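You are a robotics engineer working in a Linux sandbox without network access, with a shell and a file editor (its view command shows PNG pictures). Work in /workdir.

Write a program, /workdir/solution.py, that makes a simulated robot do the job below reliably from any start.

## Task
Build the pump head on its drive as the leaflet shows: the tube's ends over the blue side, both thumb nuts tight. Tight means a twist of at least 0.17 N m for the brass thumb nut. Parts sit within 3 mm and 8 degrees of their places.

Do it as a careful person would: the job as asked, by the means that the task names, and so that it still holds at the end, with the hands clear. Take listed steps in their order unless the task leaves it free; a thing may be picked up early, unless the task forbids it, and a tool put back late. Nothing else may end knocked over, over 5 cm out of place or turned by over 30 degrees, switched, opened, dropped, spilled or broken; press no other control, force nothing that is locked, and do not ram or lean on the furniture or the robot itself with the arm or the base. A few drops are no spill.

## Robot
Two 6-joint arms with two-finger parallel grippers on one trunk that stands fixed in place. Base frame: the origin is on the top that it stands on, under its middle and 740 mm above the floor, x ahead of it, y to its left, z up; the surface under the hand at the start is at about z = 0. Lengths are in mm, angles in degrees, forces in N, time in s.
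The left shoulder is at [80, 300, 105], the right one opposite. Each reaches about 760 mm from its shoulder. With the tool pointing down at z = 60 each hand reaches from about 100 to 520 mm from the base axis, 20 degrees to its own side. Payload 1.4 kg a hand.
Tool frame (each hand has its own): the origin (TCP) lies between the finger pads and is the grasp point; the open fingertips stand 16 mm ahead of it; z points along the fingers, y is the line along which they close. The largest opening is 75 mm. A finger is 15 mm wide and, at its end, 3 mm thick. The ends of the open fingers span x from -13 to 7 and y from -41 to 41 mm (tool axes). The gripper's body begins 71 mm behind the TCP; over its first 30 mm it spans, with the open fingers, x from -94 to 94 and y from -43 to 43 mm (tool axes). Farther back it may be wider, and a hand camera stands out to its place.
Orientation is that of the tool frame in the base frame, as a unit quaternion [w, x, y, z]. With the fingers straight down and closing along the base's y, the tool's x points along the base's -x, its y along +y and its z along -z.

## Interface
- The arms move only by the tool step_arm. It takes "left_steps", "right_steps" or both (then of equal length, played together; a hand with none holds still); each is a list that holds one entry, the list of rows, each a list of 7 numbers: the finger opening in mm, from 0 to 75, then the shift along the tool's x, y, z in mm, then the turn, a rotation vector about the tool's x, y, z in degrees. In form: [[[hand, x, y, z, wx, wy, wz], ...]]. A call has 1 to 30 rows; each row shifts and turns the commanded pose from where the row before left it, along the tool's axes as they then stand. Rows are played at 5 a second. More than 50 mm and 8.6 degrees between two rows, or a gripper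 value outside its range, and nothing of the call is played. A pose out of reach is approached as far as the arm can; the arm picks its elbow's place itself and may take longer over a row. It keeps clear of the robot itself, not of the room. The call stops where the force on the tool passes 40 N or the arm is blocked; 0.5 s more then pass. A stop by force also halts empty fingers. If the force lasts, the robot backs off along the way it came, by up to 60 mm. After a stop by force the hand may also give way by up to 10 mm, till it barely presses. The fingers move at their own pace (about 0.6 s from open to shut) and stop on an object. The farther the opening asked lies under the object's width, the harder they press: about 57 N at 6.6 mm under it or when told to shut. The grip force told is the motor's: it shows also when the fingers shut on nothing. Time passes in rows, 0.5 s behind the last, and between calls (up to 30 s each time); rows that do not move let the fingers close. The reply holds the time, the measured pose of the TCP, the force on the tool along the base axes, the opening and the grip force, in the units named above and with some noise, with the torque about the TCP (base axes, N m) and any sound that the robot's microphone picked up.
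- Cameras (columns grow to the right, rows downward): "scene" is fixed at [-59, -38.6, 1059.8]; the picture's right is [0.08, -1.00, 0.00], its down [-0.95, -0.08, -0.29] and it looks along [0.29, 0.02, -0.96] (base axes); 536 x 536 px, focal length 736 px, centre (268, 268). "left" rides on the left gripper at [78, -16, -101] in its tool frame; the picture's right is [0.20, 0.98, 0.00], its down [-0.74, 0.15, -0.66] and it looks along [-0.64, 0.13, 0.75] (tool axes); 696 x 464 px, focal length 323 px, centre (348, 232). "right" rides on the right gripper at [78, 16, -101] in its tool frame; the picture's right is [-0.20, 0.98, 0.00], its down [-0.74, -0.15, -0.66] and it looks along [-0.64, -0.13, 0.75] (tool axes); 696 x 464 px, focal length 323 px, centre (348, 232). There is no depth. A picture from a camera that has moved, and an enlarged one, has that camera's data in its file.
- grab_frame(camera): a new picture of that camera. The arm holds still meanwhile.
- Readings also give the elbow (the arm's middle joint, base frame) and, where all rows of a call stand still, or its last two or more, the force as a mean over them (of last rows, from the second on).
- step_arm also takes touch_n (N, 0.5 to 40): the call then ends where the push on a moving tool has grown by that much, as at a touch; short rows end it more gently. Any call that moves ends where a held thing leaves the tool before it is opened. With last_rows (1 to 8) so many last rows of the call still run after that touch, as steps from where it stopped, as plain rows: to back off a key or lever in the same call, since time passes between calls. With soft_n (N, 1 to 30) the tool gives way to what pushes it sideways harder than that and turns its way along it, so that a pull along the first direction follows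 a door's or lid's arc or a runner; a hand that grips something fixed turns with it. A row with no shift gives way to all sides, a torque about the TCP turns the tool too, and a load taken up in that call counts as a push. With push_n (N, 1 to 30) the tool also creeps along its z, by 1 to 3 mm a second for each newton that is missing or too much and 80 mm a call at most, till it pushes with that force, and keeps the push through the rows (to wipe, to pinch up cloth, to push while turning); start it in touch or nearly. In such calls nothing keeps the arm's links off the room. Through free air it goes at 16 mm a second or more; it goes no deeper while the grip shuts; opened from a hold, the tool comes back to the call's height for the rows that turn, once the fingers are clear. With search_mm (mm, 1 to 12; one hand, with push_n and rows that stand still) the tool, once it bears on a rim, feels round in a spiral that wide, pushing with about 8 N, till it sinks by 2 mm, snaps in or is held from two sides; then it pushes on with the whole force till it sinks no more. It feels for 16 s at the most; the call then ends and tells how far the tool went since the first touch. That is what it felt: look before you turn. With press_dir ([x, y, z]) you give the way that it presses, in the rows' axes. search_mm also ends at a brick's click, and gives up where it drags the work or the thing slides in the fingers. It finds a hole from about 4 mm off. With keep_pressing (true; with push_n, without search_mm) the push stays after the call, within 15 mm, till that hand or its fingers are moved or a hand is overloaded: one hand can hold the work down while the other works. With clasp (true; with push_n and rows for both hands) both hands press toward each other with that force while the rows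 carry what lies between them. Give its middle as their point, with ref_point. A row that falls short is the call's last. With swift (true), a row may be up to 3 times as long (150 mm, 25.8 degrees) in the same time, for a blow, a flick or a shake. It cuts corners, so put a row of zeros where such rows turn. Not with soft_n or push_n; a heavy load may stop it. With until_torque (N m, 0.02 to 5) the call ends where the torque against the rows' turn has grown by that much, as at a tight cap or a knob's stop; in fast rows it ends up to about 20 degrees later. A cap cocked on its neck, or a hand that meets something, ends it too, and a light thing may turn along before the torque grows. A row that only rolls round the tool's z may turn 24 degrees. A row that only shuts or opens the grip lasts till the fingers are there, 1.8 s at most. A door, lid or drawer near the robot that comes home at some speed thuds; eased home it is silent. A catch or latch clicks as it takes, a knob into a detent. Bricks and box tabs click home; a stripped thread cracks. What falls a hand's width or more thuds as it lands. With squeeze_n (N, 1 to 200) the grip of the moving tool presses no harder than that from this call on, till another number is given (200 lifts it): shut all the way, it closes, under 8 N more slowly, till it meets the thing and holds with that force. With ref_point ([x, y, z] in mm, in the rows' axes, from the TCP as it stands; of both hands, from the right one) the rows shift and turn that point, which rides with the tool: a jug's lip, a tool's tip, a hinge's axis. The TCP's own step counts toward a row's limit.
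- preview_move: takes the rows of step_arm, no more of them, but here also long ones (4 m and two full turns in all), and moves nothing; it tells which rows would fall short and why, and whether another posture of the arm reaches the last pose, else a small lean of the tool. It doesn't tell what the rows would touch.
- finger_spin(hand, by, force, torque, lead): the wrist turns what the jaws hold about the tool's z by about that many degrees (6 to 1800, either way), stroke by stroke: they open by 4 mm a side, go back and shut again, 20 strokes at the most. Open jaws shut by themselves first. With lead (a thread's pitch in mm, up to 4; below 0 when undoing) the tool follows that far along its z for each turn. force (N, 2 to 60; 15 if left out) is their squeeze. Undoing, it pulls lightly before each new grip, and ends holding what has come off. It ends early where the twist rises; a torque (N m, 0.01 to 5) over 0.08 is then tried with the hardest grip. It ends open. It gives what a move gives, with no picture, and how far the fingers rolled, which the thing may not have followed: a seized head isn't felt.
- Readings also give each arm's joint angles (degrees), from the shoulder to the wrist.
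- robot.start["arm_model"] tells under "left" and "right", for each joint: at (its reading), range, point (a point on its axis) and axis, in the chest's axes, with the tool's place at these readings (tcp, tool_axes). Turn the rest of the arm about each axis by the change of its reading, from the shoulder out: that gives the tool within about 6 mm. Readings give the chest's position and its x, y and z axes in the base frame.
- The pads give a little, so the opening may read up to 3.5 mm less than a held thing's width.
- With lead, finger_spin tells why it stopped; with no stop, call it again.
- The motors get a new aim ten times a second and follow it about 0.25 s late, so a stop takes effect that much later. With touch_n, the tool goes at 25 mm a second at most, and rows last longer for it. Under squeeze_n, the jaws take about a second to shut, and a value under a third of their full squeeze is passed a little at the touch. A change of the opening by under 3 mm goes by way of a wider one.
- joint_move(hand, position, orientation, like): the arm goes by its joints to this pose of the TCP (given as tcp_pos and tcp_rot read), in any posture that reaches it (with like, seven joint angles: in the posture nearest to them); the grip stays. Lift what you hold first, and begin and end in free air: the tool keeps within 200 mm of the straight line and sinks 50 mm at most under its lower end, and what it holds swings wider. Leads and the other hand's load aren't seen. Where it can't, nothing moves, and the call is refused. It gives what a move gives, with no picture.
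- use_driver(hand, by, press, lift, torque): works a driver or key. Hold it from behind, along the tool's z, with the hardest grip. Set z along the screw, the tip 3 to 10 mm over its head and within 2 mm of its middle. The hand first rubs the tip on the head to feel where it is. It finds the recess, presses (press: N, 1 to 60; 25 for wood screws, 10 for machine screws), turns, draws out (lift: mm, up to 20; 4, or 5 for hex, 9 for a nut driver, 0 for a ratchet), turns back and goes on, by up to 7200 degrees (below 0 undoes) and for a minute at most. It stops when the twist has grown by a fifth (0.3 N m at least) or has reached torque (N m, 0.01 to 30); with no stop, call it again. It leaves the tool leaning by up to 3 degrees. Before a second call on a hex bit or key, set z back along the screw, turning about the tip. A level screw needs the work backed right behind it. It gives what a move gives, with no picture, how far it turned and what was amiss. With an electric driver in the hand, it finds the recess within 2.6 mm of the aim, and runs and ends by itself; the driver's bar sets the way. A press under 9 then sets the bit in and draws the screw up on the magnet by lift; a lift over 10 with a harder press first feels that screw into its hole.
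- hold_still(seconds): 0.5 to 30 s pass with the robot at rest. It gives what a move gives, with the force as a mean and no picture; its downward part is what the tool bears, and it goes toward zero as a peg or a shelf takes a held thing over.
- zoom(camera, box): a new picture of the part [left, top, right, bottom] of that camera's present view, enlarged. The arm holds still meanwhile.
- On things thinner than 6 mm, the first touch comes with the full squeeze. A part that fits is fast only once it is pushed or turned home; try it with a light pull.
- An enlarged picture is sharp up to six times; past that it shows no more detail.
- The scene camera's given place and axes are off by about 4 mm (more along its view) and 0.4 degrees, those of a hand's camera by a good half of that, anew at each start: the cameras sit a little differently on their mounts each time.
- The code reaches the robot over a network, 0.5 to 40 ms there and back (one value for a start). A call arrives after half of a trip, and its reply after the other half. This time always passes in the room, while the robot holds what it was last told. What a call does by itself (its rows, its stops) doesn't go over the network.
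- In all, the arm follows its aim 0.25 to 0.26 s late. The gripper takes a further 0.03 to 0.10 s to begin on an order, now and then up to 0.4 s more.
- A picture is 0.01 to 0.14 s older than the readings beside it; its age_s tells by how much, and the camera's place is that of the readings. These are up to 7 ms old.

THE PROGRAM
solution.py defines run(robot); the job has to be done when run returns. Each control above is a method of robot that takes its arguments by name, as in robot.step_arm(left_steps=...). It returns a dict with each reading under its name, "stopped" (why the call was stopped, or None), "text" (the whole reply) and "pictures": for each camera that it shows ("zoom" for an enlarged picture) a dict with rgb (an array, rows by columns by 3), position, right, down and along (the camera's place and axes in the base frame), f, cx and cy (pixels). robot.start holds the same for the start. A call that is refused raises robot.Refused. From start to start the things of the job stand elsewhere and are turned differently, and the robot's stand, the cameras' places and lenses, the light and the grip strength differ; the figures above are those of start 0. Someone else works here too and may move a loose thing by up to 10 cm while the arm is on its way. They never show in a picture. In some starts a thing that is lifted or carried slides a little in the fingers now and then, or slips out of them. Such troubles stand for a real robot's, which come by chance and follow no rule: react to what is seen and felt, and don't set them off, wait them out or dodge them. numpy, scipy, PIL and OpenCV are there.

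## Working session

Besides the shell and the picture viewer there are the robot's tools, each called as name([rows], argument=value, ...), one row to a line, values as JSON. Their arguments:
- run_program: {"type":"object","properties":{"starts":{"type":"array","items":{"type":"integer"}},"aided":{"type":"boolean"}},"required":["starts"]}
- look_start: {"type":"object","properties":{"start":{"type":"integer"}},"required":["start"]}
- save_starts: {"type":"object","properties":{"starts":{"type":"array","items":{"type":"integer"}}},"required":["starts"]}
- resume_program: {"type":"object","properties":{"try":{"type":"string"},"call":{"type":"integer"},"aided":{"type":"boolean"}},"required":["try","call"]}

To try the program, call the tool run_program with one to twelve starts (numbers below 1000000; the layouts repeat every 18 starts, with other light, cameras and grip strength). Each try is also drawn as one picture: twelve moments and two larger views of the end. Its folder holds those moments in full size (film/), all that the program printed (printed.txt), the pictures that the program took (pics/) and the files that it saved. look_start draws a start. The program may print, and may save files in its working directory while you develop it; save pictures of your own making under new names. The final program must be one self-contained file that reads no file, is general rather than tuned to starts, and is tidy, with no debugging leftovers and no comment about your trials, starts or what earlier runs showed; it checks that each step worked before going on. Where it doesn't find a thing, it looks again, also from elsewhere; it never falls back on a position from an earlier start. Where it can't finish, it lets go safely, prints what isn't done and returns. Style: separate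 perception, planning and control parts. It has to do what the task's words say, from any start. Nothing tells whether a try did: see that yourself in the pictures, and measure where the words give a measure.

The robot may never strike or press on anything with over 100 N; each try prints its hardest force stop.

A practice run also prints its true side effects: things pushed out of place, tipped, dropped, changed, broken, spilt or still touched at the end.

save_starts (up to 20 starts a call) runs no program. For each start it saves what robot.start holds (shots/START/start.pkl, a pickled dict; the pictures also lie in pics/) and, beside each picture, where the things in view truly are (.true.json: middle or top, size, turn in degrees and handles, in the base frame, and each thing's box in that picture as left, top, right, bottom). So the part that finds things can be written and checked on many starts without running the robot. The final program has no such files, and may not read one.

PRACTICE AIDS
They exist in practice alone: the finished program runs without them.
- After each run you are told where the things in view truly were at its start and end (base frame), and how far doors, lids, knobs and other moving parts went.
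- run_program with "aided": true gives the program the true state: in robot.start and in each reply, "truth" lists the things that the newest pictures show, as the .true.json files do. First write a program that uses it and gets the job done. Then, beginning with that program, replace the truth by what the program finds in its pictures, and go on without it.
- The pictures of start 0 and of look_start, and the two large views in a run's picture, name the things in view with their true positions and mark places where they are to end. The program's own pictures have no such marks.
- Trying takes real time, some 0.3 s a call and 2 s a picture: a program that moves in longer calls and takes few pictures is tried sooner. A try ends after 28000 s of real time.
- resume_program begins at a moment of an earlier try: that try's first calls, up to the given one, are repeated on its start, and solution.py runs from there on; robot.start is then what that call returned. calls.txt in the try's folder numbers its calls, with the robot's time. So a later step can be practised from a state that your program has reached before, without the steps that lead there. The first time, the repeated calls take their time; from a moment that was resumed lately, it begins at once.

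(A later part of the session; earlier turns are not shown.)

```bash
cd /workdir; cat src/d_fit.py; cat src/e_find.py
```

```text
# ---------------------------------------------------------------- perception: pictures and model fitting

class View:
    """A picture with its camera, whose axes may be off by the doubt, in degrees."""

    def __init__(self, picture, balance=(1.0, 1.0, 1.0), frame=None, doubt=0.5):
        self.rgb = np.asarray(picture["rgb"], np.float32) * np.float32(balance)
        if frame is None:
            u, _, vt = np.linalg.svd(np.array([picture[k] for k in ("right", "down", "along")], float).T)
            frame = pose(picture["position"], u @ vt)
        self.frame, self.doubt = frame, doubt
        self.f, self.centre = picture["f"], np.array([picture["cx"], picture["cy"]])
        self.size = np.array(self.rgb.shape[1::-1])
        self.smoothed = {}

    @property
    def eye(self):
        return self.frame[:3, 3]

    def project(self, points):
        local = apply(inv(self.frame), points)
        return self.centre + self.f * local[..., :2] / np.maximum(local[..., 2:], 1e-3)

    def on_level(self, pixels, z):
        """Where the rays through the pixels meet the level plane at height z."""
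        flat = (np.asarray(pixels, float) - self.centre) / self.f
        rays = np.concatenate([flat, np.ones_like(flat[..., :1])], -1) @ self.frame[:3, :3].T
        return self.eye + rays * (z - self.eye[2]) / np.minimum(rays[..., 2:], -1e-3)

    def scale(self, point):
        """Pixels to a millimetre at a point."""
        return self.f / max((point - self.eye) @ self.frame[:3, 2], 1.0)

    def contains(self, pixels, border=0.0):
        return ((pixels > border) & (pixels < self.size - border)).all(-1)

    def cropped(self, points, border, scale):
        """The part of the picture around the points, shrunk to so many pixels a millimetre at the most."""
        pixels, here = self.project(points), self.scale(points.mean(0))
        low = np.clip(pixels.min(0) - border * here, 0, self.size - 16).astype(int)
        high = np.clip(pixels.max(0) + border * here, low + 16, self.size).astype(int)
        step = max(1, round(here / scale))
        w, h = (high - low) // step
        rgb = self.rgb[low[1]:low[1] + h * step, low[0]:low[0] + w * step]
        cx, cy = (self.centre - low) / step
        return View(dict(rgb=cv2.resize(rgb, (w, h), interpolation=cv2.INTER_AREA), f=self.f / step, cx=cx, cy=cy), frame=self.frame)

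    def sample(self, pixels, blur=0.7):
        if blur not in self.smoothed:
            self.smoothed[blur] = cv2.GaussianBlur(self.rgb, (0, 0), blur)
        grid = (pixels - 0.5).astype(np.float32).reshape(pixels.shape[0], -1, 2)
        found = cv2.remap(self.smoothed[blur], grid, None, cv2.INTER_LINEAR, borderMode=cv2.BORDER_REPLICATE)
        return found.reshape(*pixels.shape[:-1], 3)


def screened(points, eye, screens, extra=0.0):
    """Which points are hidden from the eye; a screen is a solid, its pose, and by how much it is taken larger."""
    hidden = np.zeros(len(points), bool)
    for solid, place, grown in screens:
        hidden |= solid.hides(apply(inv(place), points), apply(inv(place), eye), grown + extra)
    return hidden


class Samples:
    """The points on a model's edges that one view shows, with the edges' normals in the picture."""

    def __init__(self, view, model, frame, screens=()):
        eye = apply(inv(frame), view.eye)
        seen = [edge.seen_from(eye) for edge in model.edges]
        group = np.concatenate([np.full(len(s[0]), i) for i, s in enumerate(seen)])
        points, tangents, outward = (np.vstack(column) for column in zip(*seen))
        world = apply(frame, points)
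        pixels = view.project(world)
        sunk = np.array([edge.sunk for edge in model.edges])[group, None]
        facing = ~model.solid.hides(points + sunk * UP, eye, -0.35)
        shown = view.contains(pixels, 3) & facing & ~screened(world, view.eye, screens)
        self.share = shown.sum() / max(facing.sum(), 1)
        self.points, self.group, self.pixels = points[shown], group[shown], pixels[shown]
        along = unit(view.project(apply(frame, self.points + 0.1 * tangents[shown])) - self.pixels)
        out = view.project(apply(frame, self.points + 0.1 * outward[shown])) - self.pixels
        self.normals = along[:, ::-1] * [1, -1]
        self.normals *= np.where((self.normals * out).sum(1) < 0, -1, 1)[:, None]
        self.looks = np.array([edge.look for edge in model.edges])[self.group]
        self.weights = np.array([edge.weight for edge in model.edges])[self.group]

    def thinned(self, cell):
        """The weights, lowered where many samples fall into one cell of the picture."""
        _, cells, counts = np.unique(np.floor(self.pixels / cell) @ [1, 1e4], return_inverse=True, return_counts=True)
        return self.weights * np.minimum(2 / counts[cells], 1)


def edge_strength(change, looks):
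    """How well a change of colour, taken outward across edges, agrees with their looks."""
    grey = change.mean(-1, keepdims=True)
    anyway = np.sqrt(grey[..., 0] ** 2 + 2 * ((change - grey) ** 2).sum(-1))
    return np.where(looks.any(-1), -(change * looks).sum(-1), anyway)


def find_edges(view, samples, reach):
    """For each sample, the offset in pixels of the best edge within reach, and how clear that edge is."""
    pitch = max(0.5, reach / 12)
    offsets = np.arange(-math.ceil(reach / pitch) - 2, math.ceil(reach / pitch) + 3) * pitch
    along = samples.normals[:, ::-1] * [1, -1]
    grid = (samples.pixels[:, None, None] + offsets[:, None, None] * samples.normals[:, None, None]
            + np.array([-1.5, 0, 1.5])[:, None] * max(1.0, pitch) * along[:, None, None])
    profile = view.sample(grid, max(0.7, round(pitch * 2) / 2)).mean(2)
    change = (profile[:, 2:] - profile[:, :-2]) / (2 * pitch) * max(1.0, pitch)
    strength = edge_strength(change, samples.looks[:, None])
    before, middle, after = strength[:, :-2], strength[:, 1:-1], strength[:, 2:]
    offsets = offsets[2:-2]
    merit = np.sqrt(np.maximum(middle, 0)) * (middle >= before) * (middle > after) * np.exp(-0.7 * (offsets / reach) ** 2)
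    rows, best = np.arange(len(merit)), merit.argmax(1)
    a, b, c = before[rows, best], middle[rows, best], after[rows, best]
    clear = np.clip((b - 0.8) / 3.0, 0, 1) * (merit[rows, best] > 0)
    return offsets[best] + pitch * np.clip(0.5 * (a - c) / np.minimum(a - 2 * b + c, -1e-6), -1, 1), clear


def nudged(frame, step, pivot):
    """The frame shifted and turned about a pivot, by six numbers in its own axes."""
    turn = rot(step[3:])
    return frame @ pose(pivot + step[:3] - turn @ pivot, turn)


def offset_between(frame, other, pivot):
    relative = inv(frame) @ other
    return np.concatenate([apply(relative, pivot) - pivot, rotvec(relative)])


def slopes(view, frame, samples, pivot):
    """Pixels that each sample moves along its normal for a millimetre or degree of the model."""
    to_camera = inv(view.frame) @ frame
    local = apply(to_camera, samples.points)
    pull = np.concatenate([samples.normals, -(samples.normals * local[:, :2]).sum(1, keepdims=True) / local[:, 2:]], 1)
    pull = (pull * view.f / local[:, 2:]) @ to_camera[:3, :3]
    return np.hstack([pull, np.radians(np.cross(samples.points - pivot, pull))])


class Fit:
    """A model's pose; the share tells how much of it is in view, the score how much of that was found there."""

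    def __init__(self, frame, score=0.0, share=0.0):
        self.frame, self.score, self.share = frame, score, share

    def __lt__(self, other):
        return self.score < other.score


def support(slope, weights, hit):
    """The share of the edges that were found, halfway between its mean and its value in the worst direction."""
    across = unit(slope)
    found, expected = (across.T @ (across * w[:, None]) + np.eye(2) * pad for w, pad in ((weights * hit, 1), (weights, 2)))
    return (np.linalg.eigvals(np.linalg.solve(expected, found)).real.min() + (hit * weights).sum() / weights.sum()) / 2


def refine(view, model, frame, spread, reach, screens=()):
    """Pulls a model onto the edges within reach of it; spread is how far each way it is likely to lie off."""
    fit, pivot = Fit(frame), UP * model.height * 0.6
    stiffness = np.diag(1.0 / np.square(spread))
    for reach in [reach * 0.6 ** i for i in range(12) if reach * 0.6 ** i > 0.3] + [0.3, 0.3]:
        samples = Samples(view, model, fit.frame, screens)
        if not len(samples.points):
            return Fit(frame)
        scale = view.scale(apply(fit.frame, pivot))
        span, noise = max(reach * scale, 2.0), max(0.12 * scale, 0.8)
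        offsets, clear = find_edges(view, samples, span)
        slope = slopes(view, fit.frame, samples, pivot)
        drift, step = offset_between(frame, fit.frame, pivot), np.zeros(6)
        for _ in range(5):
            miss = offsets - slope @ step
            trust = samples.weights * clear / (1 + (3 * miss / span) ** 2) ** 2 / max(noise, span / 6) ** 2 / 4
            step = np.linalg.solve(slope.T @ (slope * trust[:, None]) + stiffness, slope.T @ (trust * offsets) - stiffness @ drift)
        hit = clear * (np.abs(offsets - slope @ step) < 1.5 * noise)
        fit = Fit(nudged(fit.frame, step, pivot), support(slope[:, :2], samples.thinned(2 * scale), hit), samples.share)
    return fit


def sweep(view, model, frames, reach, grain, screens, keep=4):
    """Slides the model across the picture from each of the poses, and gives the best few places."""
    pivot = UP * model.height * 0.6
    scale = view.scale(apply(frames[len(frames) // 2], pivot))
    cell = max(1.0, scale * grain)
    small = cv2.resize(cv2.GaussianBlur(view.rgb, (0, 0), 0.6 * cell), None, fx=1 / cell, fy=1 / cell)
    n = int(reach * scale / cell) + 1
    gradient = np.stack([cv2.Sobel(small, -1, 1, 0), cv2.Sobel(small, -1, 0, 1)], -1) / 8
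    norms = {look: np.hypot(*(edge_strength(gradient[..., i], np.array(look)) for i in (0, 1))) + 1.5
             for look in {edge.look for edge in model.edges}}
    maps, found = {}, []
    for frame in frames:
        samples = Samples(view, model, frame, screens)
        if len(samples.points) < 12:
            continue
        total = np.zeros((2 * n + 1, 2 * n + 1), np.float32)
        sectors = np.round(np.arctan2(samples.normals[:, 1], samples.normals[:, 0]) / (np.pi / 8)).astype(int) % 16
        alike = np.cos((sectors[:, None] - sectors) * np.pi / 8) ** 8 @ samples.weights
        weights = samples.thinned(2 * scale) * np.sqrt(alike.mean() / alike)
        for (x, y), sector, group, weight in zip((samples.pixels / cell).astype(int), sectors, samples.group, weights):
            look = model.edges[group].look
            if (look, sector) not in maps:
                across = gradient @ np.float32([math.cos(sector * np.pi / 8), math.sin(sector * np.pi / 8)])
                agree = np.maximum(edge_strength(across, np.array(look)), 0) / norms[look]
                maps[look, sector] = np.pad(np.float32(agree ** 3), n + 1, constant_values=0.1)
            total += weight * maps[look, sector][y + 1:y + 2 * n + 2, x + 1:x + 2 * n + 2]
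        total = cv2.GaussianBlur(total, (0, 0), 0.6) / (weights.sum() + 10)
        for y, x in np.argwhere((total == cv2.dilate(total, np.ones((5, 5)))) & (total > 0.8 * total.max())):
            shift = view.frame[:3, :2] @ (np.array([x - n, y - n]) * cell / view.scale(apply(frame, pivot)))
            found.append((total[y, x], shifted(frame, shift)))
    return sorted(found, key=lambda item: -item[0])[:keep]


def variants(frame, view, turns=(0,), depths=(0,)):
    """A pose turned about its own axis and shifted along the line of sight."""
    ray = unit(frame[:3, 3] - view.eye)
    return [shifted(frame @ pose(yaw=turn), ray * depth) for turn in turns for depth in depths]


def centred(frame, tool):
    """The pose of a round part put halfway between the fingers, with its y along theirs."""
    hold = inv(tool) @ frame
    axis = unit(hold[:3, 2] * [1, 0, 1])
    return tool @ pose(hold[:3, 3] * [1, 0, 1], np.column_stack([np.cross([0, 1, 0], axis), [0, 1, 0], axis]))


def boss_placed(view, frame, screens):
    """The pose of a nut whose knurl lies as in the frame, with its boss at the end at which the view shows it."""
    return max((frame, frame @ NUT_TURNED_OVER), key=lambda way: refine(view, NUT_FACES, way, [0.3] * 6, 0.5, screens))


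def match(view, model, guesses, reach, spread, screens=()):
    """Finds a model within so many millimetres of any of the guessed poses."""
    coarse = np.clip(model.radius / 16, 0.7, max(2.0, reach / 7))
    places = [place for grain in {coarse, min(coarse, model.detail)} for place in sweep(view, model, guesses, reach, grain, screens)]
    fits = [refine(view, model, frame, spread, max(3.0, 1.5 * coarse), screens) for _, frame in places]
    return max(fits, default=Fit(guesses[0]))


def hunt(view, model, guesses, reach, spread, screens, good=0.82, hopeless=0.0, rounds=8):
    """Matches a model, and while the fit is not good, again from poses scattered round that fit or round the guesses.

    Things seldom lie on their sides, so such a fit loses some of its score.
    """
    best = match(view, model, guesses, reach, spread, screens)
    dice, pivot = np.random.default_rng(0), UP * model.height * 0.6
    for count in range(rounds):
        if not hopeless <= best.score < good - 0.03 * count:
            break
        afresh = count % 2
        centres = dice.choice(guesses if afresh else [best.frame], 20)
        scattered = [nudged(centre, dice.normal(size=6) * spread * 0.7, pivot) for centre in centres]
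        best = max(best, match(view, model, scattered, reach if afresh else min(reach, 20), spread, screens))
    return Fit(best.frame, best.score - 0.08 * (tilt_of(best.frame) > 45), best.share)


# ---------------------------------------------------------------- perception: finding things on the table

class Clue:
    """How a kind of thing shows from afar: a patch of some colour at some height, set off from a ring around it.

    A fit is sought within reach of the patch, in turns a step apart, and is believed if it scores over sure.
    """

    def __init__(self, count, look, height, patch, surround, least, reach, step, sure):
        self.count, self.look, self.height, self.patch, self.surround = count, np.float32(look), height, patch, surround
        self.least, self.reach, self.step, self.sure = least, reach, step, sure


CLUES = {DRIVE: Clue(1, (1.1, 0.2, -1.0), DECK, (0, 50), (95, 115), 0.05, 30, 4, 0.65),
         BOARDS[1]: Clue(1, (-1.0, -0.3, 0.8), 6, (0, 95), None, 0.1, 60, 3, 0.66),
         BOARDS[0]: Clue(1, (-1.0, -0.3, 0.8), 6, (0, 75), None, 0.1, 60, 3, 0.66),
         TRACK: Clue(1, GREEN, 30, (25, 50), (70, 90), 0.05, 25, 6, 0.6),
         DISC: Clue(1, RED, 16, (0, 22), (34, 44), 0.15, 12, 15, 0.6),
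         NUT: Clue(2, (0.3, 0.7, -1.0), 14, (0, 11), (18, 28), 0.14, 8, 9, 0.76),
         ROLLER: Clue(3, LIGHT, 16, (3.5, 9), (12, 22), 0.14, 7, 20, 0.73),
         ROTOR: Clue(1, (0, -0.2, -0.8), 10, (0, 22), (32, 42), 0.15, 14, 12, 0.66),
         COVER: Clue(1, DARK, 24, (0, 8), (17, 25), 0.25, 10, 4, 0.7)}


def table_grid(xs, ys, cell, z):
    return np.stack(np.meshgrid(np.arange(*xs, cell), np.arange(*ys, cell), [z]), -1)[:, :, 0]


def in_sight(view, points, border=2.0):
    """Which points a view shows steeply enough to tell where they are."""
    rays = points - view.eye
    return view.contains(view.project(points), border) & ((rays ** 2).sum(-1) * math.radians(view.doubt) < -45 * rays[..., 2])


def commonest(colours):
    """The commonest among logarithmic colours that are neither dark nor far from grey."""
    tints = colours - colours.mean(1, keepdims=True)
    light = colours.mean(1) > np.percentile(colours.mean(1), 80) - 0.5
    centre = np.zeros(3)
    for width in (0.06, 0.04, 0.03, 0.02):
        weights = light * np.exp(-(((tints - centre) / width) ** 2).sum(1) / 2) + 1e-12
        centre = np.average(tints, 0, weights)
    return np.average(colours, 0, weights)


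class TableMap:
    """A view laid out flat on the table, as the logarithm of each colour over the table's own."""

    CELL = 2.0

    def __init__(self, view, screens):
        self.view = view
        self.points = table_grid((-140, 700), (-690, 690), self.CELL, 15.0)
        self.shown = in_sight(view, self.points)
        for screen in screens:
            self.blank(screen)
        self.colours = np.log(view.sample(view.project(self.points), 1.0).clip(0) + 12)
        if self.shown[::3, ::3].any():
            self.colours -= commonest(self.colours[::3, ::3][self.shown[::3, ::3]])

    def blank(self, screen):
        """Leaves out what a screen hides."""
        coarse = self.points[1::3, 1::3]
        hidden = screened(coarse.reshape(-1, 3), self.view.eye, [screen], 3.0).reshape(coarse.shape[:2])
        self.shown &= ~hidden.repeat(3, 0).repeat(3, 1)

    def mean_over(self, values, radii, sector=(0, 360)):
        """The mean of the shown values over a part of a ring around each cell, and the share of it that is shown."""
        n = int(radii[1] / self.CELL) + 1
        x, y = np.mgrid[-n:n + 1, -n:n + 1] * self.CELL
        kernel = np.float32((np.hypot(x, y) >= radii[0]) & (np.hypot(x, y) < radii[1])
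                            & ((np.degrees(np.arctan2(y, x)) - sector[0]) % 360 < sector[1]))
        total, share = (cv2.filter2D(np.float32(v * self.shown), -1, kernel / kernel.sum()) for v in (values, 1))
        return total / np.maximum(share, 0.05), share

    def spots(self, clue):
        """Places that answer to a clue, the best first."""
        values = self.colours @ clue.look
        answer, share = self.mean_over(values, clue.patch)
        if clue.surround:
            sides = np.sort([self.mean_over(values, clue.surround, (start, 45))[0] for start in range(0, 360, 45)], 0)
            answer = answer - sides[-2]
        answer = answer * np.clip(share * 2.5 - 1, 0, 1)
        size = int(clue.patch[1] / self.CELL) | 1
        peaks = (answer == cv2.dilate(answer, np.ones((size, size)))) & (answer > clue.least)
        return self.view.on_level(self.view.project(self.points[peaks][np.argsort(-answer[peaks])]), clue.height)

    def clutter(self):
        """Points on whatever is not bare table."""
        grey = self.colours.mean(-1)
        odd = self.shown & ((np.ptp(self.colours, axis=-1) > 0.16) | (grey > 0.28))
        return self.points[::4, ::4][cv2.erode(np.uint8(odd), np.ones((5, 5)))[::4, ::4] > 0]


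def laid(model, place, heading):
    """The pose of a round part that lies on its side at a place, with its x down and its top toward the heading."""
    return pose(place, yaw=heading) @ pose([-model.height / 2, 0, model.radius], rot([0, 90, 0]))


def rests(model, place):
    """For each way in which a model may rest at a place, its poses."""
    ways = [[pose(place, yaw=yaw) for yaw in np.arange(0, max(model.period, 1), CLUES[model].step)]]
    if model in (ROLLER, NUT):
        ways.append([laid(model, place, heading) for heading in range(0, 180 if model is ROLLER else 360, 15)])
    return ways


def footing(view, model, spot, things):
    """The place on the table or on a board at which a model rests if its patch shows at a spot."""
    height, floor = CLUES[model].height, 0.0
    for level in (6.0, 14.0) if model in PARTS else ():
        under = view.on_level(view.project(spot), level + height - 4) * [1, 1, 0] + UP * (level - 1)
        if any(thing.model in BOARDS and thing.distance(under) < 0 for thing in things):
            floor = level
    return view.on_level(view.project(spot), height + floor) * [1, 1, 0] + UP * floor


def examine(view, model, poses, reach, screens, askew=False):
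    """Fits a model that rests near one of the poses; what is hidden of it counts against the fit."""
    places = np.array([frame[:3, 3] for frame in poses])
    crop = view.cropped(np.vstack([places, places + UP * model.height]), model.radius * 1.3 + reach + 10,
                        25 / model.radius ** 0.7)
    may_tilt = askew or model in (ROTOR, DISC, TRACK, COVER)
    tilt = 15.0 if askew else 8.0 if may_tilt else 5.0 if model in PARTS else view.doubt
    spread = [6, 6, 2 + 2 * view.doubt, tilt, tilt, 8]
    fit = hunt(crop, model, poses, reach, spread, screens, 0.8, 0.45, rounds=3 * may_tilt)
    if reach > 20:
        level = pose(view.on_level(view.project(fit.frame[:3, 3]), poses[0][2, 3]), yaw=yaw_of(fit.frame))
        fit = max(fit, match(crop, model, variants(level, view, (-3, 0, 3)), min(reach / 3, 20), spread, screens))
    return Fit(fit.frame, fit.score * min(fit.share / (0.6 if model.radius > 20 else 0.8), 1), fit.share)


def find_fallen(view, model, built, screens):
    """Seeks a part that rests, perhaps askew, on the built things, of which the drive is the first."""
    step, heights = max(25.0, model.radius), np.arange(STUD_TOP, DECK - 3, -2.0)
    screens, fits = screens + [thing.screen for thing in built], []
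    for place in apply(built[0].frame, table_grid((step / 2 - 75, 76), (step / 2 - 62, 63), step, 0.0).reshape(-1, 3)):
        under = [any(thing.distance(place + UP * (z - 1)) < 0 for thing in built) for z in heights]
        foot = place + UP * heights[np.argmax(under)]
        fits += [examine(view, model, poses, 0.7 * step, screens, askew=True) for poses in rests(model, foot)]
    found = [Thing(model, fit.frame) for fit in sorted(fits, reverse=True) if fit.score > CLUES[model].sure - 0.05]
    return [thing for thing in found if thing.on_drive and not any(map(thing.repeats, built))][:1]


def find_leaflet(view, screens):
    """The leaflet stands somewhere on the far side of the table and faces the robot."""
    poses = [pose([x, y, 0], yaw=yaw) for x in range(500, 720, 50) for y in range(-350, 351, 50) for yaw in range(-114, -65, 4)]
    fit = examine(view, LEAFLET, poses, 45, screens)
    return [Thing(LEAFLET, fit.frame)] if fit.score > 0.7 else []


def candidates(table, model, things, screens):
    """Fits of a model at the places that answer to its clue, as (fit, model)."""
    clue, view = CLUES[model], table.view
    spots = table.spots(clue)[:missing(model, things) + (7 if clue.surround else 2)] if missing(model, things) else []
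    places = [footing(view, model, spot, things) for spot in spots]
    return [(max(examine(view, model, poses, clue.reach, screens) for poses in rests(model, place)), model) for place in places]


def missing(model, things):
    return max(CLUES[model].count - sum(thing.model is model for thing in things), 0)


def scan(view, known, screens, shunned=()):
    """Finds in a view the things that are neither known nor shunned; gives the sure ones and the doubtful ones."""
    things = known + ([] if any(thing.model is LEAFLET for thing in known) else find_leaflet(view, screens))
    screens = screens + [thing.screen for thing in things if thing.model not in BOARDS]
    table, doubtful = TableMap(view, screens), []
    for rivals in ((DRIVE,), BOARDS, (TRACK,), (DISC,), (NUT,), (ROLLER,), (ROTOR,), (COVER,)):
        found = [candidate for model in rivals for candidate in candidates(table, model, things, screens)]
        for fit, model in sorted(found, key=first, reverse=True):
            thing = Thing(model, fit.frame)
            if not missing(model, things) or any(thing.may_be(other, view) for other in [*things, *doubtful, *shunned]):
                continue
            if fit.score > CLUES[model].sure:
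                things.append(thing)
                if model not in BOARDS:
                    screens.append(thing.screen)
                    table.blank(thing.screen)
            elif fit.score > CLUES[model].sure - 0.15:
                doubtful.append(thing)
    return things[len(known):], doubtful
```

```bash
cd /workdir; cat src/c_models.py; cat tmp/b5.py; cat tmp/ed.py
```

```text
DECK = 58.0
STUD_TOP = DECK + 46
STUDS = [(-54.0, 0.0), (54.0, 0.0)]
PINS = [tuple(p[:2]) for p in around(18.0, 0, start=90, end=450, count=3)]


def triangle(radius, z):
    return around(radius, z, start=90, end=450, count=3)


def drive_model():
    edges = polygon(rectangle(-70, 70, -57.1, -47.1, DECK + 0.1), BLUE, 1.5)
    corners = np.array(rectangle(-70.5, 70.5, -55.4, 55.4, DECK - 4.5))
    for a, b in zip(corners, np.roll(corners, -1, 0)):
        edges.append(Outline(a, b, 4.5, ANY, facing=np.cross(unit(b - a), UP) + UP, step=3.0))
        edges.append(Outline(a, [*a[:2], 8], 4.5, ANY, 0.5, facing=np.sign(a * [1, 1, 0]), step=3.0))
    for centre in STUDS:
        edges += [upright(3, DECK + 4, STUD_TOP - 2, ANY, centre, step=1.5), ring(2.05, STUD_TOP, ANY, centre, 0.3)]
    edges += polygon(triangle(6.9, DECK + 7.5), ANY, 0.3, trim=1.5)
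    body = np.vstack([block((-74.5, 74.5), (-59.5, 59.5), (0, DECK - 4)), block((-71, 71), (-56, 56), (0, DECK))])
    shaft = np.vstack([triangle(7.5, DECK), triangle(6.5, DECK + 7)])
    return Model("drive", [body, shaft] + [cylinder(3, DECK, STUD_TOP - 1, c, 8) for c in STUDS], edges, detail=2.5)


def rotor_model():
    edges = [ring(25, 7.6, ANY), ring(25, 0.5, DARK), upright(25, 0.5, 7.5, DARK)]
    edges += polygon(triangle(8.66, 8), ANY, step=1.0)
    for centre in PINS:
        edges += [upright(3, 10, 28, ANY, centre, step=1.5), ring(1.8, 31, ANY, centre, 0.4)]
    return Model("rotor", [cylinder(25, 0, 7.7)] + [cylinder(3, 8, 29.5, c, 8) for c in PINS], edges, 120.0, 31.0)


def roller_model():
    edges = [ring(9.53, 15.4, ANY, weight=0.8, step=1.0), ring(9.0, 16, ANY, step=1.0),
             ring(9.53, 0.55, ANY, weight=0.5, step=1.0), upright(9.53, 1, 15, ANY, step=1.0),
             ring(3.28, 14.8, ANY, weight=0.8, step=0.7, sunk=1.0), ring(4.35, 16, ANY, weight=0.5, step=0.7),
             ring(3.28, 1.2, ANY, weight=0.8, step=0.7, sunk=-1.0), ring(4.35, 0, ANY, weight=0.5, step=0.7)]
    return Model("roller", [np.vstack([cylinder(9.5, 0, 15.4), around(9.0, 16)])], edges, 0.0)


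def disc_model():
    edges = [ring(25, 7.5, RED), ring(25, 0.45, RED), upright(25, 0.5, 7.5, RED)]
    for centre in PINS:
        edges += [ring(3.4, 7, ANY, centre, sunk=1.3), ring(4.45, 8, ANY, centre, 0.4)]
    return Model("disc", [cylinder(25, 0, 7.6)], edges, 120.0, 8.0)


def track_model():
    arc = dict(start=-40.0, end=220.0)
    edges = [ring(44.6, 34, ANY, **arc), ring(32.5, 34, ANY, **arc), ring(44.6, 0, GREEN, weight=0.5, **arc)]
    for angle in arc.values():
        a, b = (around(r, 34, start=angle, end=angle, count=1)[0] for r in (33.5, 43.5))
        edges.append(line(a, b, (0, -1, 0), ANY))
    for centre in STUDS:
        edges += [ring(10, 34, ANY, centre), ring(3.4, 34, DARK, centre), upright(10, 1, 33, ANY, centre, 0.5)]
    steps = np.linspace(*arc.values(), 14)
    pieces = [np.vstack([around(r, z, start=a, end=b, count=2) for r in (33, 44.6) for z in (0, 34)])
              for a, b in zip(steps, steps[1:])]
    pieces += [cylinder(10, 0, 34, c, 12) for c in STUDS]
    pieces += [block((x - 4, x + 4), (-59, -22), (12, 20)) for x in (-27, 27)]
    return Model("track", pieces, edges)


def cover_model():
    edges = [side for z in (0, 5) for side in polygon(rectangle(-66, 66, -40, 40, z), ANY, step=3.0, trim=5)]
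    edges += [ring(10, 21.5, ANY, step=1.5), ring(10, 11, DARK, step=1.5), upright(10, 11, 21.5, DARK)]
    edges += [ring(3.5, 5, ANY, centre, 0.5) for centre in STUDS]
    return Model("cover", [block((-66, 66), (-40, 40), (0, 5)), cylinder(10, 10, 22)], edges, 180.0, 23.0)


def nut_models():
    """The whole nut, and its two faces alone, which tell at which end the boss is."""
    pieces = [cylinder(11.8, 4, 15), cylinder(7, 0, 4, count=8)]
    knurls = [knurl(11.4, 12.5, 15, ANY), knurl(11.4, 12.5, 4, ANY, 0.5)]
    faces = [ring(3.3, 15, ANY, weight=0.4, step=0.7), ring(3.3, 1.1, ANY, weight=0.4, step=0.7, sunk=-1.0),
             ring(4.4, 0, ANY, weight=0.6, step=0.7), ring(6.5, 0, ANY, weight=0.6, step=0.7), upright(7, 0.5, 3.8, ANY, step=0.7)]
    return Model("nut", pieces, knurls + faces, 18.0), Model("nut faces", pieces, faces)


def board_model(name, x, y, pieces, edges):
    edges = edges + polygon(rectangle(-x, x, -y, y, 6), ANY, 0.5, step=5.0, trim=10)
    edges += polygon(rectangle(-x, x, -y, y, 0), DARK, step=5.0, trim=10)
    return Model(name, [block((-x, x), (-y, y), (0, 6))] + pieces, edges)


def rotor_board_model():
    stands, pegs = [(-48, 33), (48, 33)], [(-55, -43), (0, -43), (55, -43)]
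    return board_model("rotor board", 95, 80, [cylinder(20, 6, 14, c, 12) for c in stands]
                       + [cylinder(3, 6, 15, c, 6) for c in pegs],
                       [ring(20, 14, ANY, c, 0.3, step=5.0) for c in stands] + [ring(2.5, 15, LIGHT, c, 0.2) for c in pegs])


def housing_board_model():
    return board_model("housing board", 100, 125, [block((x - 4, x + 4), (40, 110), (6, 16)) for x in (-30, 30)],
                       [side for x in (-30, 30) for side in polygon(rectangle(x - 4, x + 4, 40, 110, 16), ANY, 0.3, 4.0)])


def leaflet_model():
    corners = np.array([[-210, -96, 0], [210, -96, 0], [210, 50, 265], [-210, 50, 265]], float)
    edges = [line(a, b, a + b - 2 * corners.mean(0), look, step=6.0)
             for a, b, look in zip(corners, np.roll(corners, -1, 0), (LIGHT, ANY, ANY, ANY))]
    return Model("leaflet", [np.vstack([corners, block((-210, 210), (96,), (0,))])], edges)


def fingertips_model():
    edges = []
    for s in (1, -1):
        y = 37.5 * s
        edges += [line((6, y, 16), (-3.3, y, 16), UP, DARK, step=0.8), line((-5.3, y, 14.9), (-22.3, y, -5), (-1, 0, 0), DARK),
                  line((7, y + 0.5 * s, 16), (7, y + 2.3 * s, 16), UP, DARK),
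                  line((7, y + 2.97 * s, 14.9), (7, y + 6.26 * s, -4.9), (0, s, 0), DARK, step=1.5)]
    return Model("fingertips", [block((-30, -29), (-1, 1), (-70, -69))], edges, height=1.0)


FINGERTIPS, BOARDS = fingertips_model(), (rotor_board_model(), housing_board_model())
DRIVE, ROTOR, ROLLER, DISC = drive_model(), rotor_model(), roller_model(), disc_model()
TRACK, COVER, (NUT, NUT_FACES) = track_model(), cover_model(), nut_models()
DRIVE_WITH_TRACK = Model("drive", DRIVE.solid.pieces + [piece + UP * DECK for piece in TRACK.solid.pieces],
                         DRIVE.edges + [Raised(edge, DECK, 0.7) for edge in TRACK.edges], detail=DRIVE.detail)
NUT_TURNED_OVER = pose([0, 0, 19], rot([180, 0, 0]))
PARTS = (ROTOR, ROLLER, DISC, TRACK, COVER, NUT)
KNOB = Solid(COVER.solid.pieces[1:])
LEAFLET = leaflet_model()


def finger_pieces(side, opening):
    """A finger as stacked wedges; each level is its z, how far it reaches back along x, and its thickness."""
    levels = [(16, -4.5, 2.9), (-6, -23.5, 6.6), (-35, -52, 20), (-50, -98, 26), (-70, -98, 26)]
    rims = [block((back, 7), (side * opening / 2, side * (opening / 2 + thick)), (z,)) for z, back, thick in levels]
    return [np.vstack(pair) for pair in zip(rims, rims[1:])]


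@functools.lru_cache(maxsize=None)
def hand_solid(opening):
    return Solid(finger_pieces(1, opening) + finger_pieces(-1, opening)
                 + [block((-94, 7), (-43, 43), (-86, -60)), cylinder(30, -200, -86, (-44, 0), 8)])


class Thing:
    """A model at its place in the base frame."""

    def __init__(self, model, frame):
        self.model, self.frame = model, frame
        self.mounted = False

    @property
    def corners(self):
        return apply(self.frame, self.model.corners)

    @property
    def middle(self):
        return apply(self.frame, UP * self.model.height / 2)

    @property
    def lying(self):
        return tilt_of(self.frame) > 45

    @property
    def on_drive(self):
        return self.middle[2] > DECK

    @property
    def screen(self):
        return KNOB if self.model is COVER else self.model.solid, self.frame, 0.3

    @property
    def obstacle(self):
        """The solid to keep clear of, with its pose; the leaflet is only seen from afar and gets more room."""
        return self.model.solid, self.frame @ pose([0, -15 * (self.model is LEAFLET), 0])

    def distance(self, point, reach=40.0):
        return self.model.solid.distance(apply(inv(self.frame), [point]), reach)[0]

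    def least_turned(self, frame):
        """Among the poses that look like the given one, the one that is least turned from the thing's own."""
        change = inv(self.frame) @ frame
        turn = yaw_of(change) if tilt_of(change) < 20 else 0.0
        return frame @ pose(yaw=math.remainder(turn, self.model.period or 1e-3) - turn)

    def repeats(self, other):
        """Whether the two are of one kind and take up the same room."""
        return self.model is other.model and np.linalg.norm(self.middle - other.middle) < 1.5 * self.model.radius

    def may_be(self, other, view):
        """Whether the two are alike and lie on nearly one line of sight."""
        alike = self.model is other.model or {self.model, other.model} == set(BOARDS)
        aside = np.linalg.norm(np.cross(other.middle - self.middle, unit(self.middle - view.eye)))
        return alike and aside < min(self.model.radius, 60) + 8 * view.doubt
import sys;args=sys.argv[1:];sys.argv=sys.argv[:1]
exec(open('/workdir/tmp/fits.py').read())
BOSS={1,2,14,15,37,38,39,40,41,42,43,44,45,50,53,57,58,63,64,69,70,71,72,78,79,80,81,82,83};FALSE={6,7,8,9,10,18,26,27,28,29,30,46,51,52}
def near(v,T,S):
    sp=[10,10,10,8,8,10];gs=variants(T,v,(-9,-4.5,0,4.5))
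    fit=max(refine(v,NUT,g,sp,2.5,S) for g in gs)
    if fit.score<0.72:
        h=hunt(v,NUT,[f for g in gs for f in variants(g,v,depths=(-5,0,5))],4,sp,S,0.68);h.score+=0.08*(tilt_of(h.frame)>45);fit=max(fit,h)
    return fit
def brass(v,T,S):
    p=apply(T,NUT.cloud*[0.8,0.8,1]);px=v.project(p);ok=v.contains(px,2)&~screened(p,v.eye,S)
    return np.percentile(np.log(v.sample(px[ok][None])[0]+12)@CLUES[NUT].look,30) if ok.any() else -1
for i,(run,call) in enumerate(pickle.load(open('tmp/b4.pkl','rb'))):
    run=run if run.startswith('036') else '0'+run if run.startswith('36') else run
    es=[x for x in entries(run) if x['call']==call and x['model']=='nut'];e=es[2];v=view_of(run,call,e['cam'],e['balance']);S=scr(e)
    fits=[near(v,T,S) for T in (e['guess'],e['guess']@NUT_TURNED_OVER)]
    fits.sort(key=lambda f:f.frame[:3,2]@(v.eye-f.frame[:3,3]))
    fs=[refine(v,NUT_FACES,f.frame,[0.3]*6,0.5,S).score for f in fits]
    print(i,'FALSE' if i in FALSE else 'boss' if i in BOSS else 'flat',f"old {max(x['score'] for x in es):.2f} boss {fits[0].score:.2f} {fs[0]:.2f} t{tilt_of(fits[0].frame):.0f} flat {fits[1].score:.2f} {fs[1]:.2f} t{tilt_of(fits[1].frame):.0f} brass {brass(v,max(fits).frame,S):.2f}")
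def sub(p,*pairs):
    p='/workdir/'+p;s=open(p).read()
    for a,b in zip(pairs[::2],pairs[1::2]):
        assert s.count(a)==1,(s.count(a),a)
        s=s.replace(a,b)
    open(p,'w').write(s)
def between(p,a,b,new):
    p='/workdir/'+p;s=open(p).read();i=s.index(a);j=s.index(b,i) if b else len(s)
    open(p,'w').write(s[:i]+new+s[j:])
```

```bash
cd /workdir; cat src/a_geom.py | sed -n 1,145p; cat src/k_arm.py
```

```text
import copy
import functools
import itertools
import math

import cv2
import numpy as np
from scipy.spatial import ConvexHull, KDTree
from scipy.spatial.transform import Rotation

HANDS = ("left", "right")
UP = np.array([0.0, 0.0, 1.0])
NO_BIAS = np.zeros(9)


def unit(v):
    v = np.asarray(v, float)
    return v / np.maximum(np.linalg.norm(v, axis=-1, keepdims=True), 1e-12)


def first(items):
    return items[0]


def wrap(angle, period=360.0):
    return (angle + period / 2) % period - period / 2


def rot(vector_deg):
    return cv2.Rodrigues(np.radians(np.asarray(vector_deg, float)))[0]


def rotvec(matrix):
    return Rotation.from_matrix(matrix[:3, :3]).as_rotvec(degrees=True)


def pose(position=(0, 0, 0), rotation=None, yaw=0.0):
    out = np.eye(4)
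    out[:3, :3] = rot([0, 0, yaw]) if rotation is None else rotation
    out[:3, 3] = position
    return out


def inv(frame):
    turn = frame[:3, :3].T
    return pose(-turn @ frame[:3, 3], turn)


def apply(frame, points):
    return np.asarray(points, float) @ frame[:3, :3].T + frame[:3, 3]


def shifted(frame, shift):
    out = np.array(frame)
    out[..., :3, 3] += shift
    return out


def turned(frame, vector_deg, pivot):
    turn = rot(vector_deg)
    return pose(pivot - turn @ pivot, turn) @ frame


def yaw_of(frame):
    return math.degrees(math.atan2(frame[1, 0] - frame[0, 1], frame[0, 0] + frame[1, 1]))


def tilt_of(frame):
    return math.degrees(math.acos(np.clip(frame[2, 2], -1, 1)))


def tool_down(heading, lean=0.0):
    """Fingers down, the hand camera looking along the heading; a lean swings the fingertips that way."""
    return rot([0, 0, heading]) @ rot([0, 180 - lean, 0])


class Kinematics:
    """Closed-form kinematics of one arm. Its bias is how far the six joints and the base truly stand from the readings."""

    def __init__(self, model, chest):
        keep = [0, 1, 3, 4, 5, 6]
        self.at = np.array(model["at"])[keep]
        self.limits = np.array(model["range"])[keep]
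        self.points = np.array(model["point"])[keep] + chest
        self.axes = unit(np.array(model["axis"])[keep])
        self.twists = np.zeros((6, 4, 4))
        self.twists[:, :3, :3] = np.cross(np.eye(3), self.axes[:, None])
        self.twists[:, :3, 3] = np.cross(self.points, self.axes)
        u, _, vt = np.linalg.svd(np.array(model["tool_axes"]).T)
        self.tool = pose(np.array(model["tcp"]) + chest, u @ vt)
        self.side = -np.sign(self.axes[0, 2])
        self.bias = NO_BIAS
        square = np.array([0, 0, 90, 90, 90, 0.0])
        tool, points, _ = self.chain(square)
        self.base = points[0, :2]
        self.shoulder = points[1] - [*self.base, 0]
        self.upper = points[2, 2] - points[1, 2]
        fore = points[3] - points[2]
        self.fore = math.hypot(fore[0], fore[2])
        self.crank = math.atan2(fore[0], fore[2])
        self.link = points[3, 2] - points[4, 2]
        self.wrist = apply(inv(tool), [points[5, 0], points[5, 1], points[4, 2]])

    def chain(self, joints, bias=None):
        """Tool pose, and a point and direction for each joint's axis, for one posture or a stack of postures."""
        bias = self.bias if bias is None else bias
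        turns = np.radians(joints + bias[:6] - self.at)[..., None, None]
        motions = np.eye(4) + np.sin(turns) * self.twists + (1 - np.cos(turns)) * (self.twists @ self.twists)
        frames = shifted(np.stack(list(itertools.accumulate(np.moveaxis(motions, -3, 0), np.matmul)), -3), bias[6:])
        points, axes = (np.einsum("...ij,...j->...i", frames[..., :3, :3], v) for v in (self.points, self.axes))
        return frames[..., -1, :, :] @ self.tool, points + frames[..., :3, 3], axes

    def forward(self, joints):
        return self.chain(joints)[0]

    def jacobian(self, joints):
        """Shift (mm) and turn (degrees) of the tool for one degree of each joint."""
        tool, points, axes = self.chain(joints)
        return np.vstack([np.radians(np.cross(axes, tool[:3, 3] - points)).T, axes.T])

    def inverse(self, frames):
        """Joint angles for one pose or a stack of poses; not-a-number where it is too far."""
        x, z = frames[..., :3, 0], frames[..., :3, 2]
        wrist = frames[..., :3, :3] @ self.wrist + frames[..., :3, 3] - [*self.base, 0] - self.bias[6:]
        azimuth = np.arctan2(wrist[..., 1], wrist[..., 0])
        c, s = np.cos(azimuth), np.sin(azimuth)
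        out, across = np.stack([c, s, 0 * c], -1), np.stack([-s, c, 0 * c], -1)
        pitch = np.arctan2((z * out).sum(-1), z[..., 2]) % (2 * np.pi)
        swing = np.arcsin(np.clip((z * across).sum(-1), -1, 1))
        r = np.hypot(wrist[..., 0], wrist[..., 1]) - self.shoulder[0] - self.link * np.sin(pitch)
        h = wrist[..., 2] - self.shoulder[2] - self.link * np.cos(pitch)
        with np.errstate(invalid="ignore"):
            bend = np.arccos((r * r + h * h - self.upper ** 2 - self.fore ** 2) / (2 * self.upper * self.fore))
        lift = np.arctan2(r, h) - np.arctan2(self.fore * np.sin(bend), self.upper + self.fore * np.cos(bend))
        elbow = bend - self.crank + np.pi / 2
        normal = out * np.cos(pitch)[..., None] - UP * np.sin(pitch)[..., None]
        roll = np.arctan2((np.cross(normal, x) * z).sum(-1), (normal * x).sum(-1))
        return np.degrees(np.stack([-self.side * azimuth, lift, elbow, pitch - lift - elbow,
                                    np.pi / 2 + self.side * swing, -self.side * roll], -1)) - self.bias[:6]

    def margin(self, joints):
        """Degrees to the nearest joint limit or to a stretched elbow; negative where out of reach."""
        low = np.maximum(self.limits[:, 0], [-150, -90, 24, -90, 0, -180])
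        room = np.minimum(joints - low, self.limits[:, 1] - joints).min(-1)
        return np.nan_to_num(room, nan=-90.0)


# ---------------------------------------------------------------- control: one arm

class Setback(Exception):
    """A step did not work; the job looks again and tries anew."""


class Arm:
    """Moves one arm to true tool poses, making up for the friction and the bias of its joints."""

    FRICTION = np.array([0.25, 0.7, 0.7, 0.35, 0.35, 0.3])
    BIAS_SPREAD = np.array([3.0] * 6 + [4.0] * 3)
    SIDES = np.array([1, 1, 1, -1, 1, 1])
    SHOULDER, TRIMMING = np.eye(6)[1], [0, 1, 3, 5]

    def __init__(self, robot, hand):
        self.robot, self.hand = robot, hand
        model = robot.start["arm_model"][hand], np.array(robot.start["chest position"])
        self.as_read, self.kinematics = Kinematics(*model), Kinematics(*model)
        self.opening = 75.0
        self.read(robot.start)
        self.aim = self.joints
        self.lag, self.way = np.zeros(6), np.zeros(6)

    def read(self, reply):
        w, *xyz = reply[self.hand + "_tcp_rot"]
        joints = self.as_read.inverse(pose(reply[self.hand + "_tcp_pos"], Rotation.from_quat([*xyz, w]).as_matrix()))
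        told = np.delete(reply[self.hand + "_joint angles"], 2)
        self.joints = joints if np.abs(joints - told).max() < 1.0 else told
        self.width = reply[self.hand + "_grip_width"]
        self.reply = reply
        if reply["stopped"]:
            self.aim = self.joints
        return reply["stopped"]

    @property
    def tool(self):
        return self.kinematics.forward(self.joints)

    @property
    def screen(self):
        return hand_solid(round(self.width)), self.tool, 1.2

    def correct(self, true_tool):
        """Takes the likeliest bias with which the present readings mean this pose."""
        for _ in range(3):
            miss = np.concatenate([true_tool[:3, 3] - self.tool[:3, 3], rotvec(true_tool @ inv(self.tool))])
            slope = np.hstack([self.kinematics.jacobian(self.joints), np.eye(6, 3)])
            gain = (slope * self.BIAS_SPREAD ** 2).T
            self.kinematics.bias = gain @ np.linalg.solve(slope @ gain + 1e-3 * np.eye(6), miss + slope @ self.kinematics.bias)

    def posture(self, tool):
        joints = self.kinematics.inverse(tool)
        if self.kinematics.margin(joints) < -2.0:
            raise Setback("a pose is out of reach")
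        return joints

    def play(self, postures, openings=None, **options):
        """Plays one row for each posture; gives why the arm stopped early, or None."""
        postures = np.clip(postures, *(self.as_read.limits + [0.3, -0.3]).T)
        rows = [(joints, opening) for a, b, opening in zip([self.aim, *postures], postures, openings or itertools.repeat(self.opening))
                for joints in self.rows_through([a, b], 48.0, 8.4)]
        for start in range(0, len(rows), 30):
            steps = []
            for joints, self.opening in rows[start:start + 30]:
                step = inv(self.as_read.forward(self.aim)) @ self.as_read.forward(joints)
                steps.append([float(v) for v in (self.opening, *step[:3, 3], *rotvec(step))])
                self.aim = joints
            if self.read(self.robot.step_arm(**{self.hand + "_steps": [steps]}, **options)):
                return self.reply["stopped"]
        return None

    def rows_through(self, stops, shift=40.0, turn=8.0):
        """Postures along straight lines in joint space, with the tool at most so far apart."""
        rows = []
        for a, b in zip(stops, stops[1:]):
            probe = [self.as_read.forward(q) for q in np.linspace(a, b, 13)]
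            steps = [inv(p) @ q for p, q in zip(probe, probe[1:])]
            longest = max(max(np.linalg.norm(s[:3, 3]) / shift, np.linalg.norm(rotvec(s)) / turn) for s in steps)
            rows += list(np.linspace(a, b, math.ceil(12 * longest + 1e-6) + 1)[1:])
        return rows

    def jump(self, joints):
        """Goes by the joints to a posture, which also makes the commanded pose known again."""
        self.aim = np.clip(joints, *(self.as_read.limits + [1.0, -1.0]).T)
        frame = self.as_read.forward(self.aim)
        x, y, z, w = Rotation.from_matrix(frame[:3, :3]).as_quat().tolist()
        try:
            self.read(self.robot.joint_move(hand=self.hand, position=frame[:3, 3].tolist(), orientation=[w, x, y, z],
                                            like=np.insert(self.aim, 2, 0).tolist()))
        except self.robot.Refused as refusal:
            self.aim = self.joints
            raise Setback(f"the {self.hand} arm cannot go there: {refusal}") from None

    def follow(self, stops):
        """Goes through free air along postures."""
        rows = self.rows_through([self.aim, *stops])
        self.way = np.zeros(6)
        if self.play(rows + rows[-1:]):
            raise Setback(f"the {self.hand} arm was stopped on its way: {self.reply['stopped']}")
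        if np.abs(self.joints - stops[-1]).max() > 4.0:
            self.jump(stops[-1])

    def grip(self, opening, **options):
        return self.play([self.aim] * 2, [opening] * 2, **options)

    def line_to(self, goal, step):
        """Rows that take the tool straight from its aim to a pose, leading by the lag."""
        start = self.kinematics.forward(self.aim - self.lag)
        shift, turn = goal[:3, 3] - start[:3, 3], rotvec(goal @ inv(start))
        count = math.ceil(max(np.linalg.norm(shift) / step, np.linalg.norm(turn) / 4.0) + 1e-6)
        frames = [shifted(turned(start, turn * s, start[:3, 3]), shift * s) for s in np.arange(1, count + 1) / count]
        return [self.posture(eased(self.kinematics, frame, margin=-1.0)) + self.lag for frame in frames]

    def slide(self, goal, step=4.0, **options):
        rows = self.line_to(goal, step)
        self.way = np.zeros(6)
        return self.play(rows + rows[-1:], **options)

    def relax(self):
        """Takes back the command to where the arm is, so that it presses no more."""
        self.lag, self.way = np.zeros(6), np.zeros(6)
        rows = self.rows_through([self.aim, self.joints])
        self.play(rows + rows[-1:])

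    def approach(self, aim, chosen):
        """Backs the chosen joints off and brings them to an aim, each always from the same side."""
        friction = np.maximum(self.FRICTION, self.SHOULDER * np.minimum(self.lag, 1.4))
        before = aim - chosen * self.way * (2 * friction + 0.3)
        stopped = self.play(self.rows_through([self.aim, before], 15.0, 5.0) + [before, (before + aim) / 2, aim, aim])
        if stopped or np.abs(self.aim - self.joints).max() > 5:
            raise Setback(f"the {self.hand} arm has met something")

    def settle(self, goal, tolerance, tries, point=(0, 0, 16), radius=0.0):
        """Brings a point of the tool onto its goal, and trims each way of missing it with one joint alone."""
        target = self.posture(goal)
        if not self.way.any() or np.abs(self.joints - target).max() > 1.2:
            self.lag, self.way = (self.lag if self.way.any() else self.SIDES * self.FRICTION), self.SIDES
            self.approach(target + self.lag, np.ones(6))
        for _ in range(tries):
            slope = self.kinematics.jacobian(self.joints)
            slope[:3] += np.radians(np.cross(slope[3:].T, self.tool[:3, :3] @ point)).T
            slope = slope[np.ix_([0, 1, 2, 5], self.TRIMMING)]
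            miss = [*(apply(goal, point) - apply(self.tool, point)), rotvec(goal @ inv(self.tool))[2]]
            change = np.linalg.solve(slope, miss)
            wrong = np.abs(change) * np.linalg.norm(slope * [[1], [1], [0.25], [math.radians(radius)]], axis=0) > tolerance
            if not wrong.any():
                break
            chosen, step = np.zeros(6), np.zeros(6)
            chosen[self.TRIMMING], step[self.TRIMMING] = wrong, change * wrong
            self.approach(self.aim + 0.8 * step, chosen)
        self.lag = self.aim - self.joints

    def dip(self, depth):
        """Lowers the tool by the shoulder alone, so that the other joints stay exactly as they are."""
        step = self.SHOULDER / -self.kinematics.jacobian(self.joints)[2, 1]
        start = np.where(step, np.maximum(self.aim, self.joints + self.FRICTION), self.aim)
        self.lag, goal = start - self.joints, self.tool[2, 3] - depth
        stopped = self.play([start + step * depth * share for share in (0.2, 0.4, 0.6, 0.8, 1, 1)])
        short = self.tool[2, 3] - goal
        if short > 2.5 and not stopped:
            self.play([self.aim + step * min(short, 8) * share for share in (0.5, 1, 1)])

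    def lower(self, goal):
        """Slides down to a pose; gives how far the tool stays above it."""
        if not self.slide(goal) and self.tool[2, 3] - goal[2, 3] > 2.0:
            self.dip(min(self.tool[2, 3] - goal[2, 3], 6))
        return self.tool[2, 3] - goal[2, 3]
```

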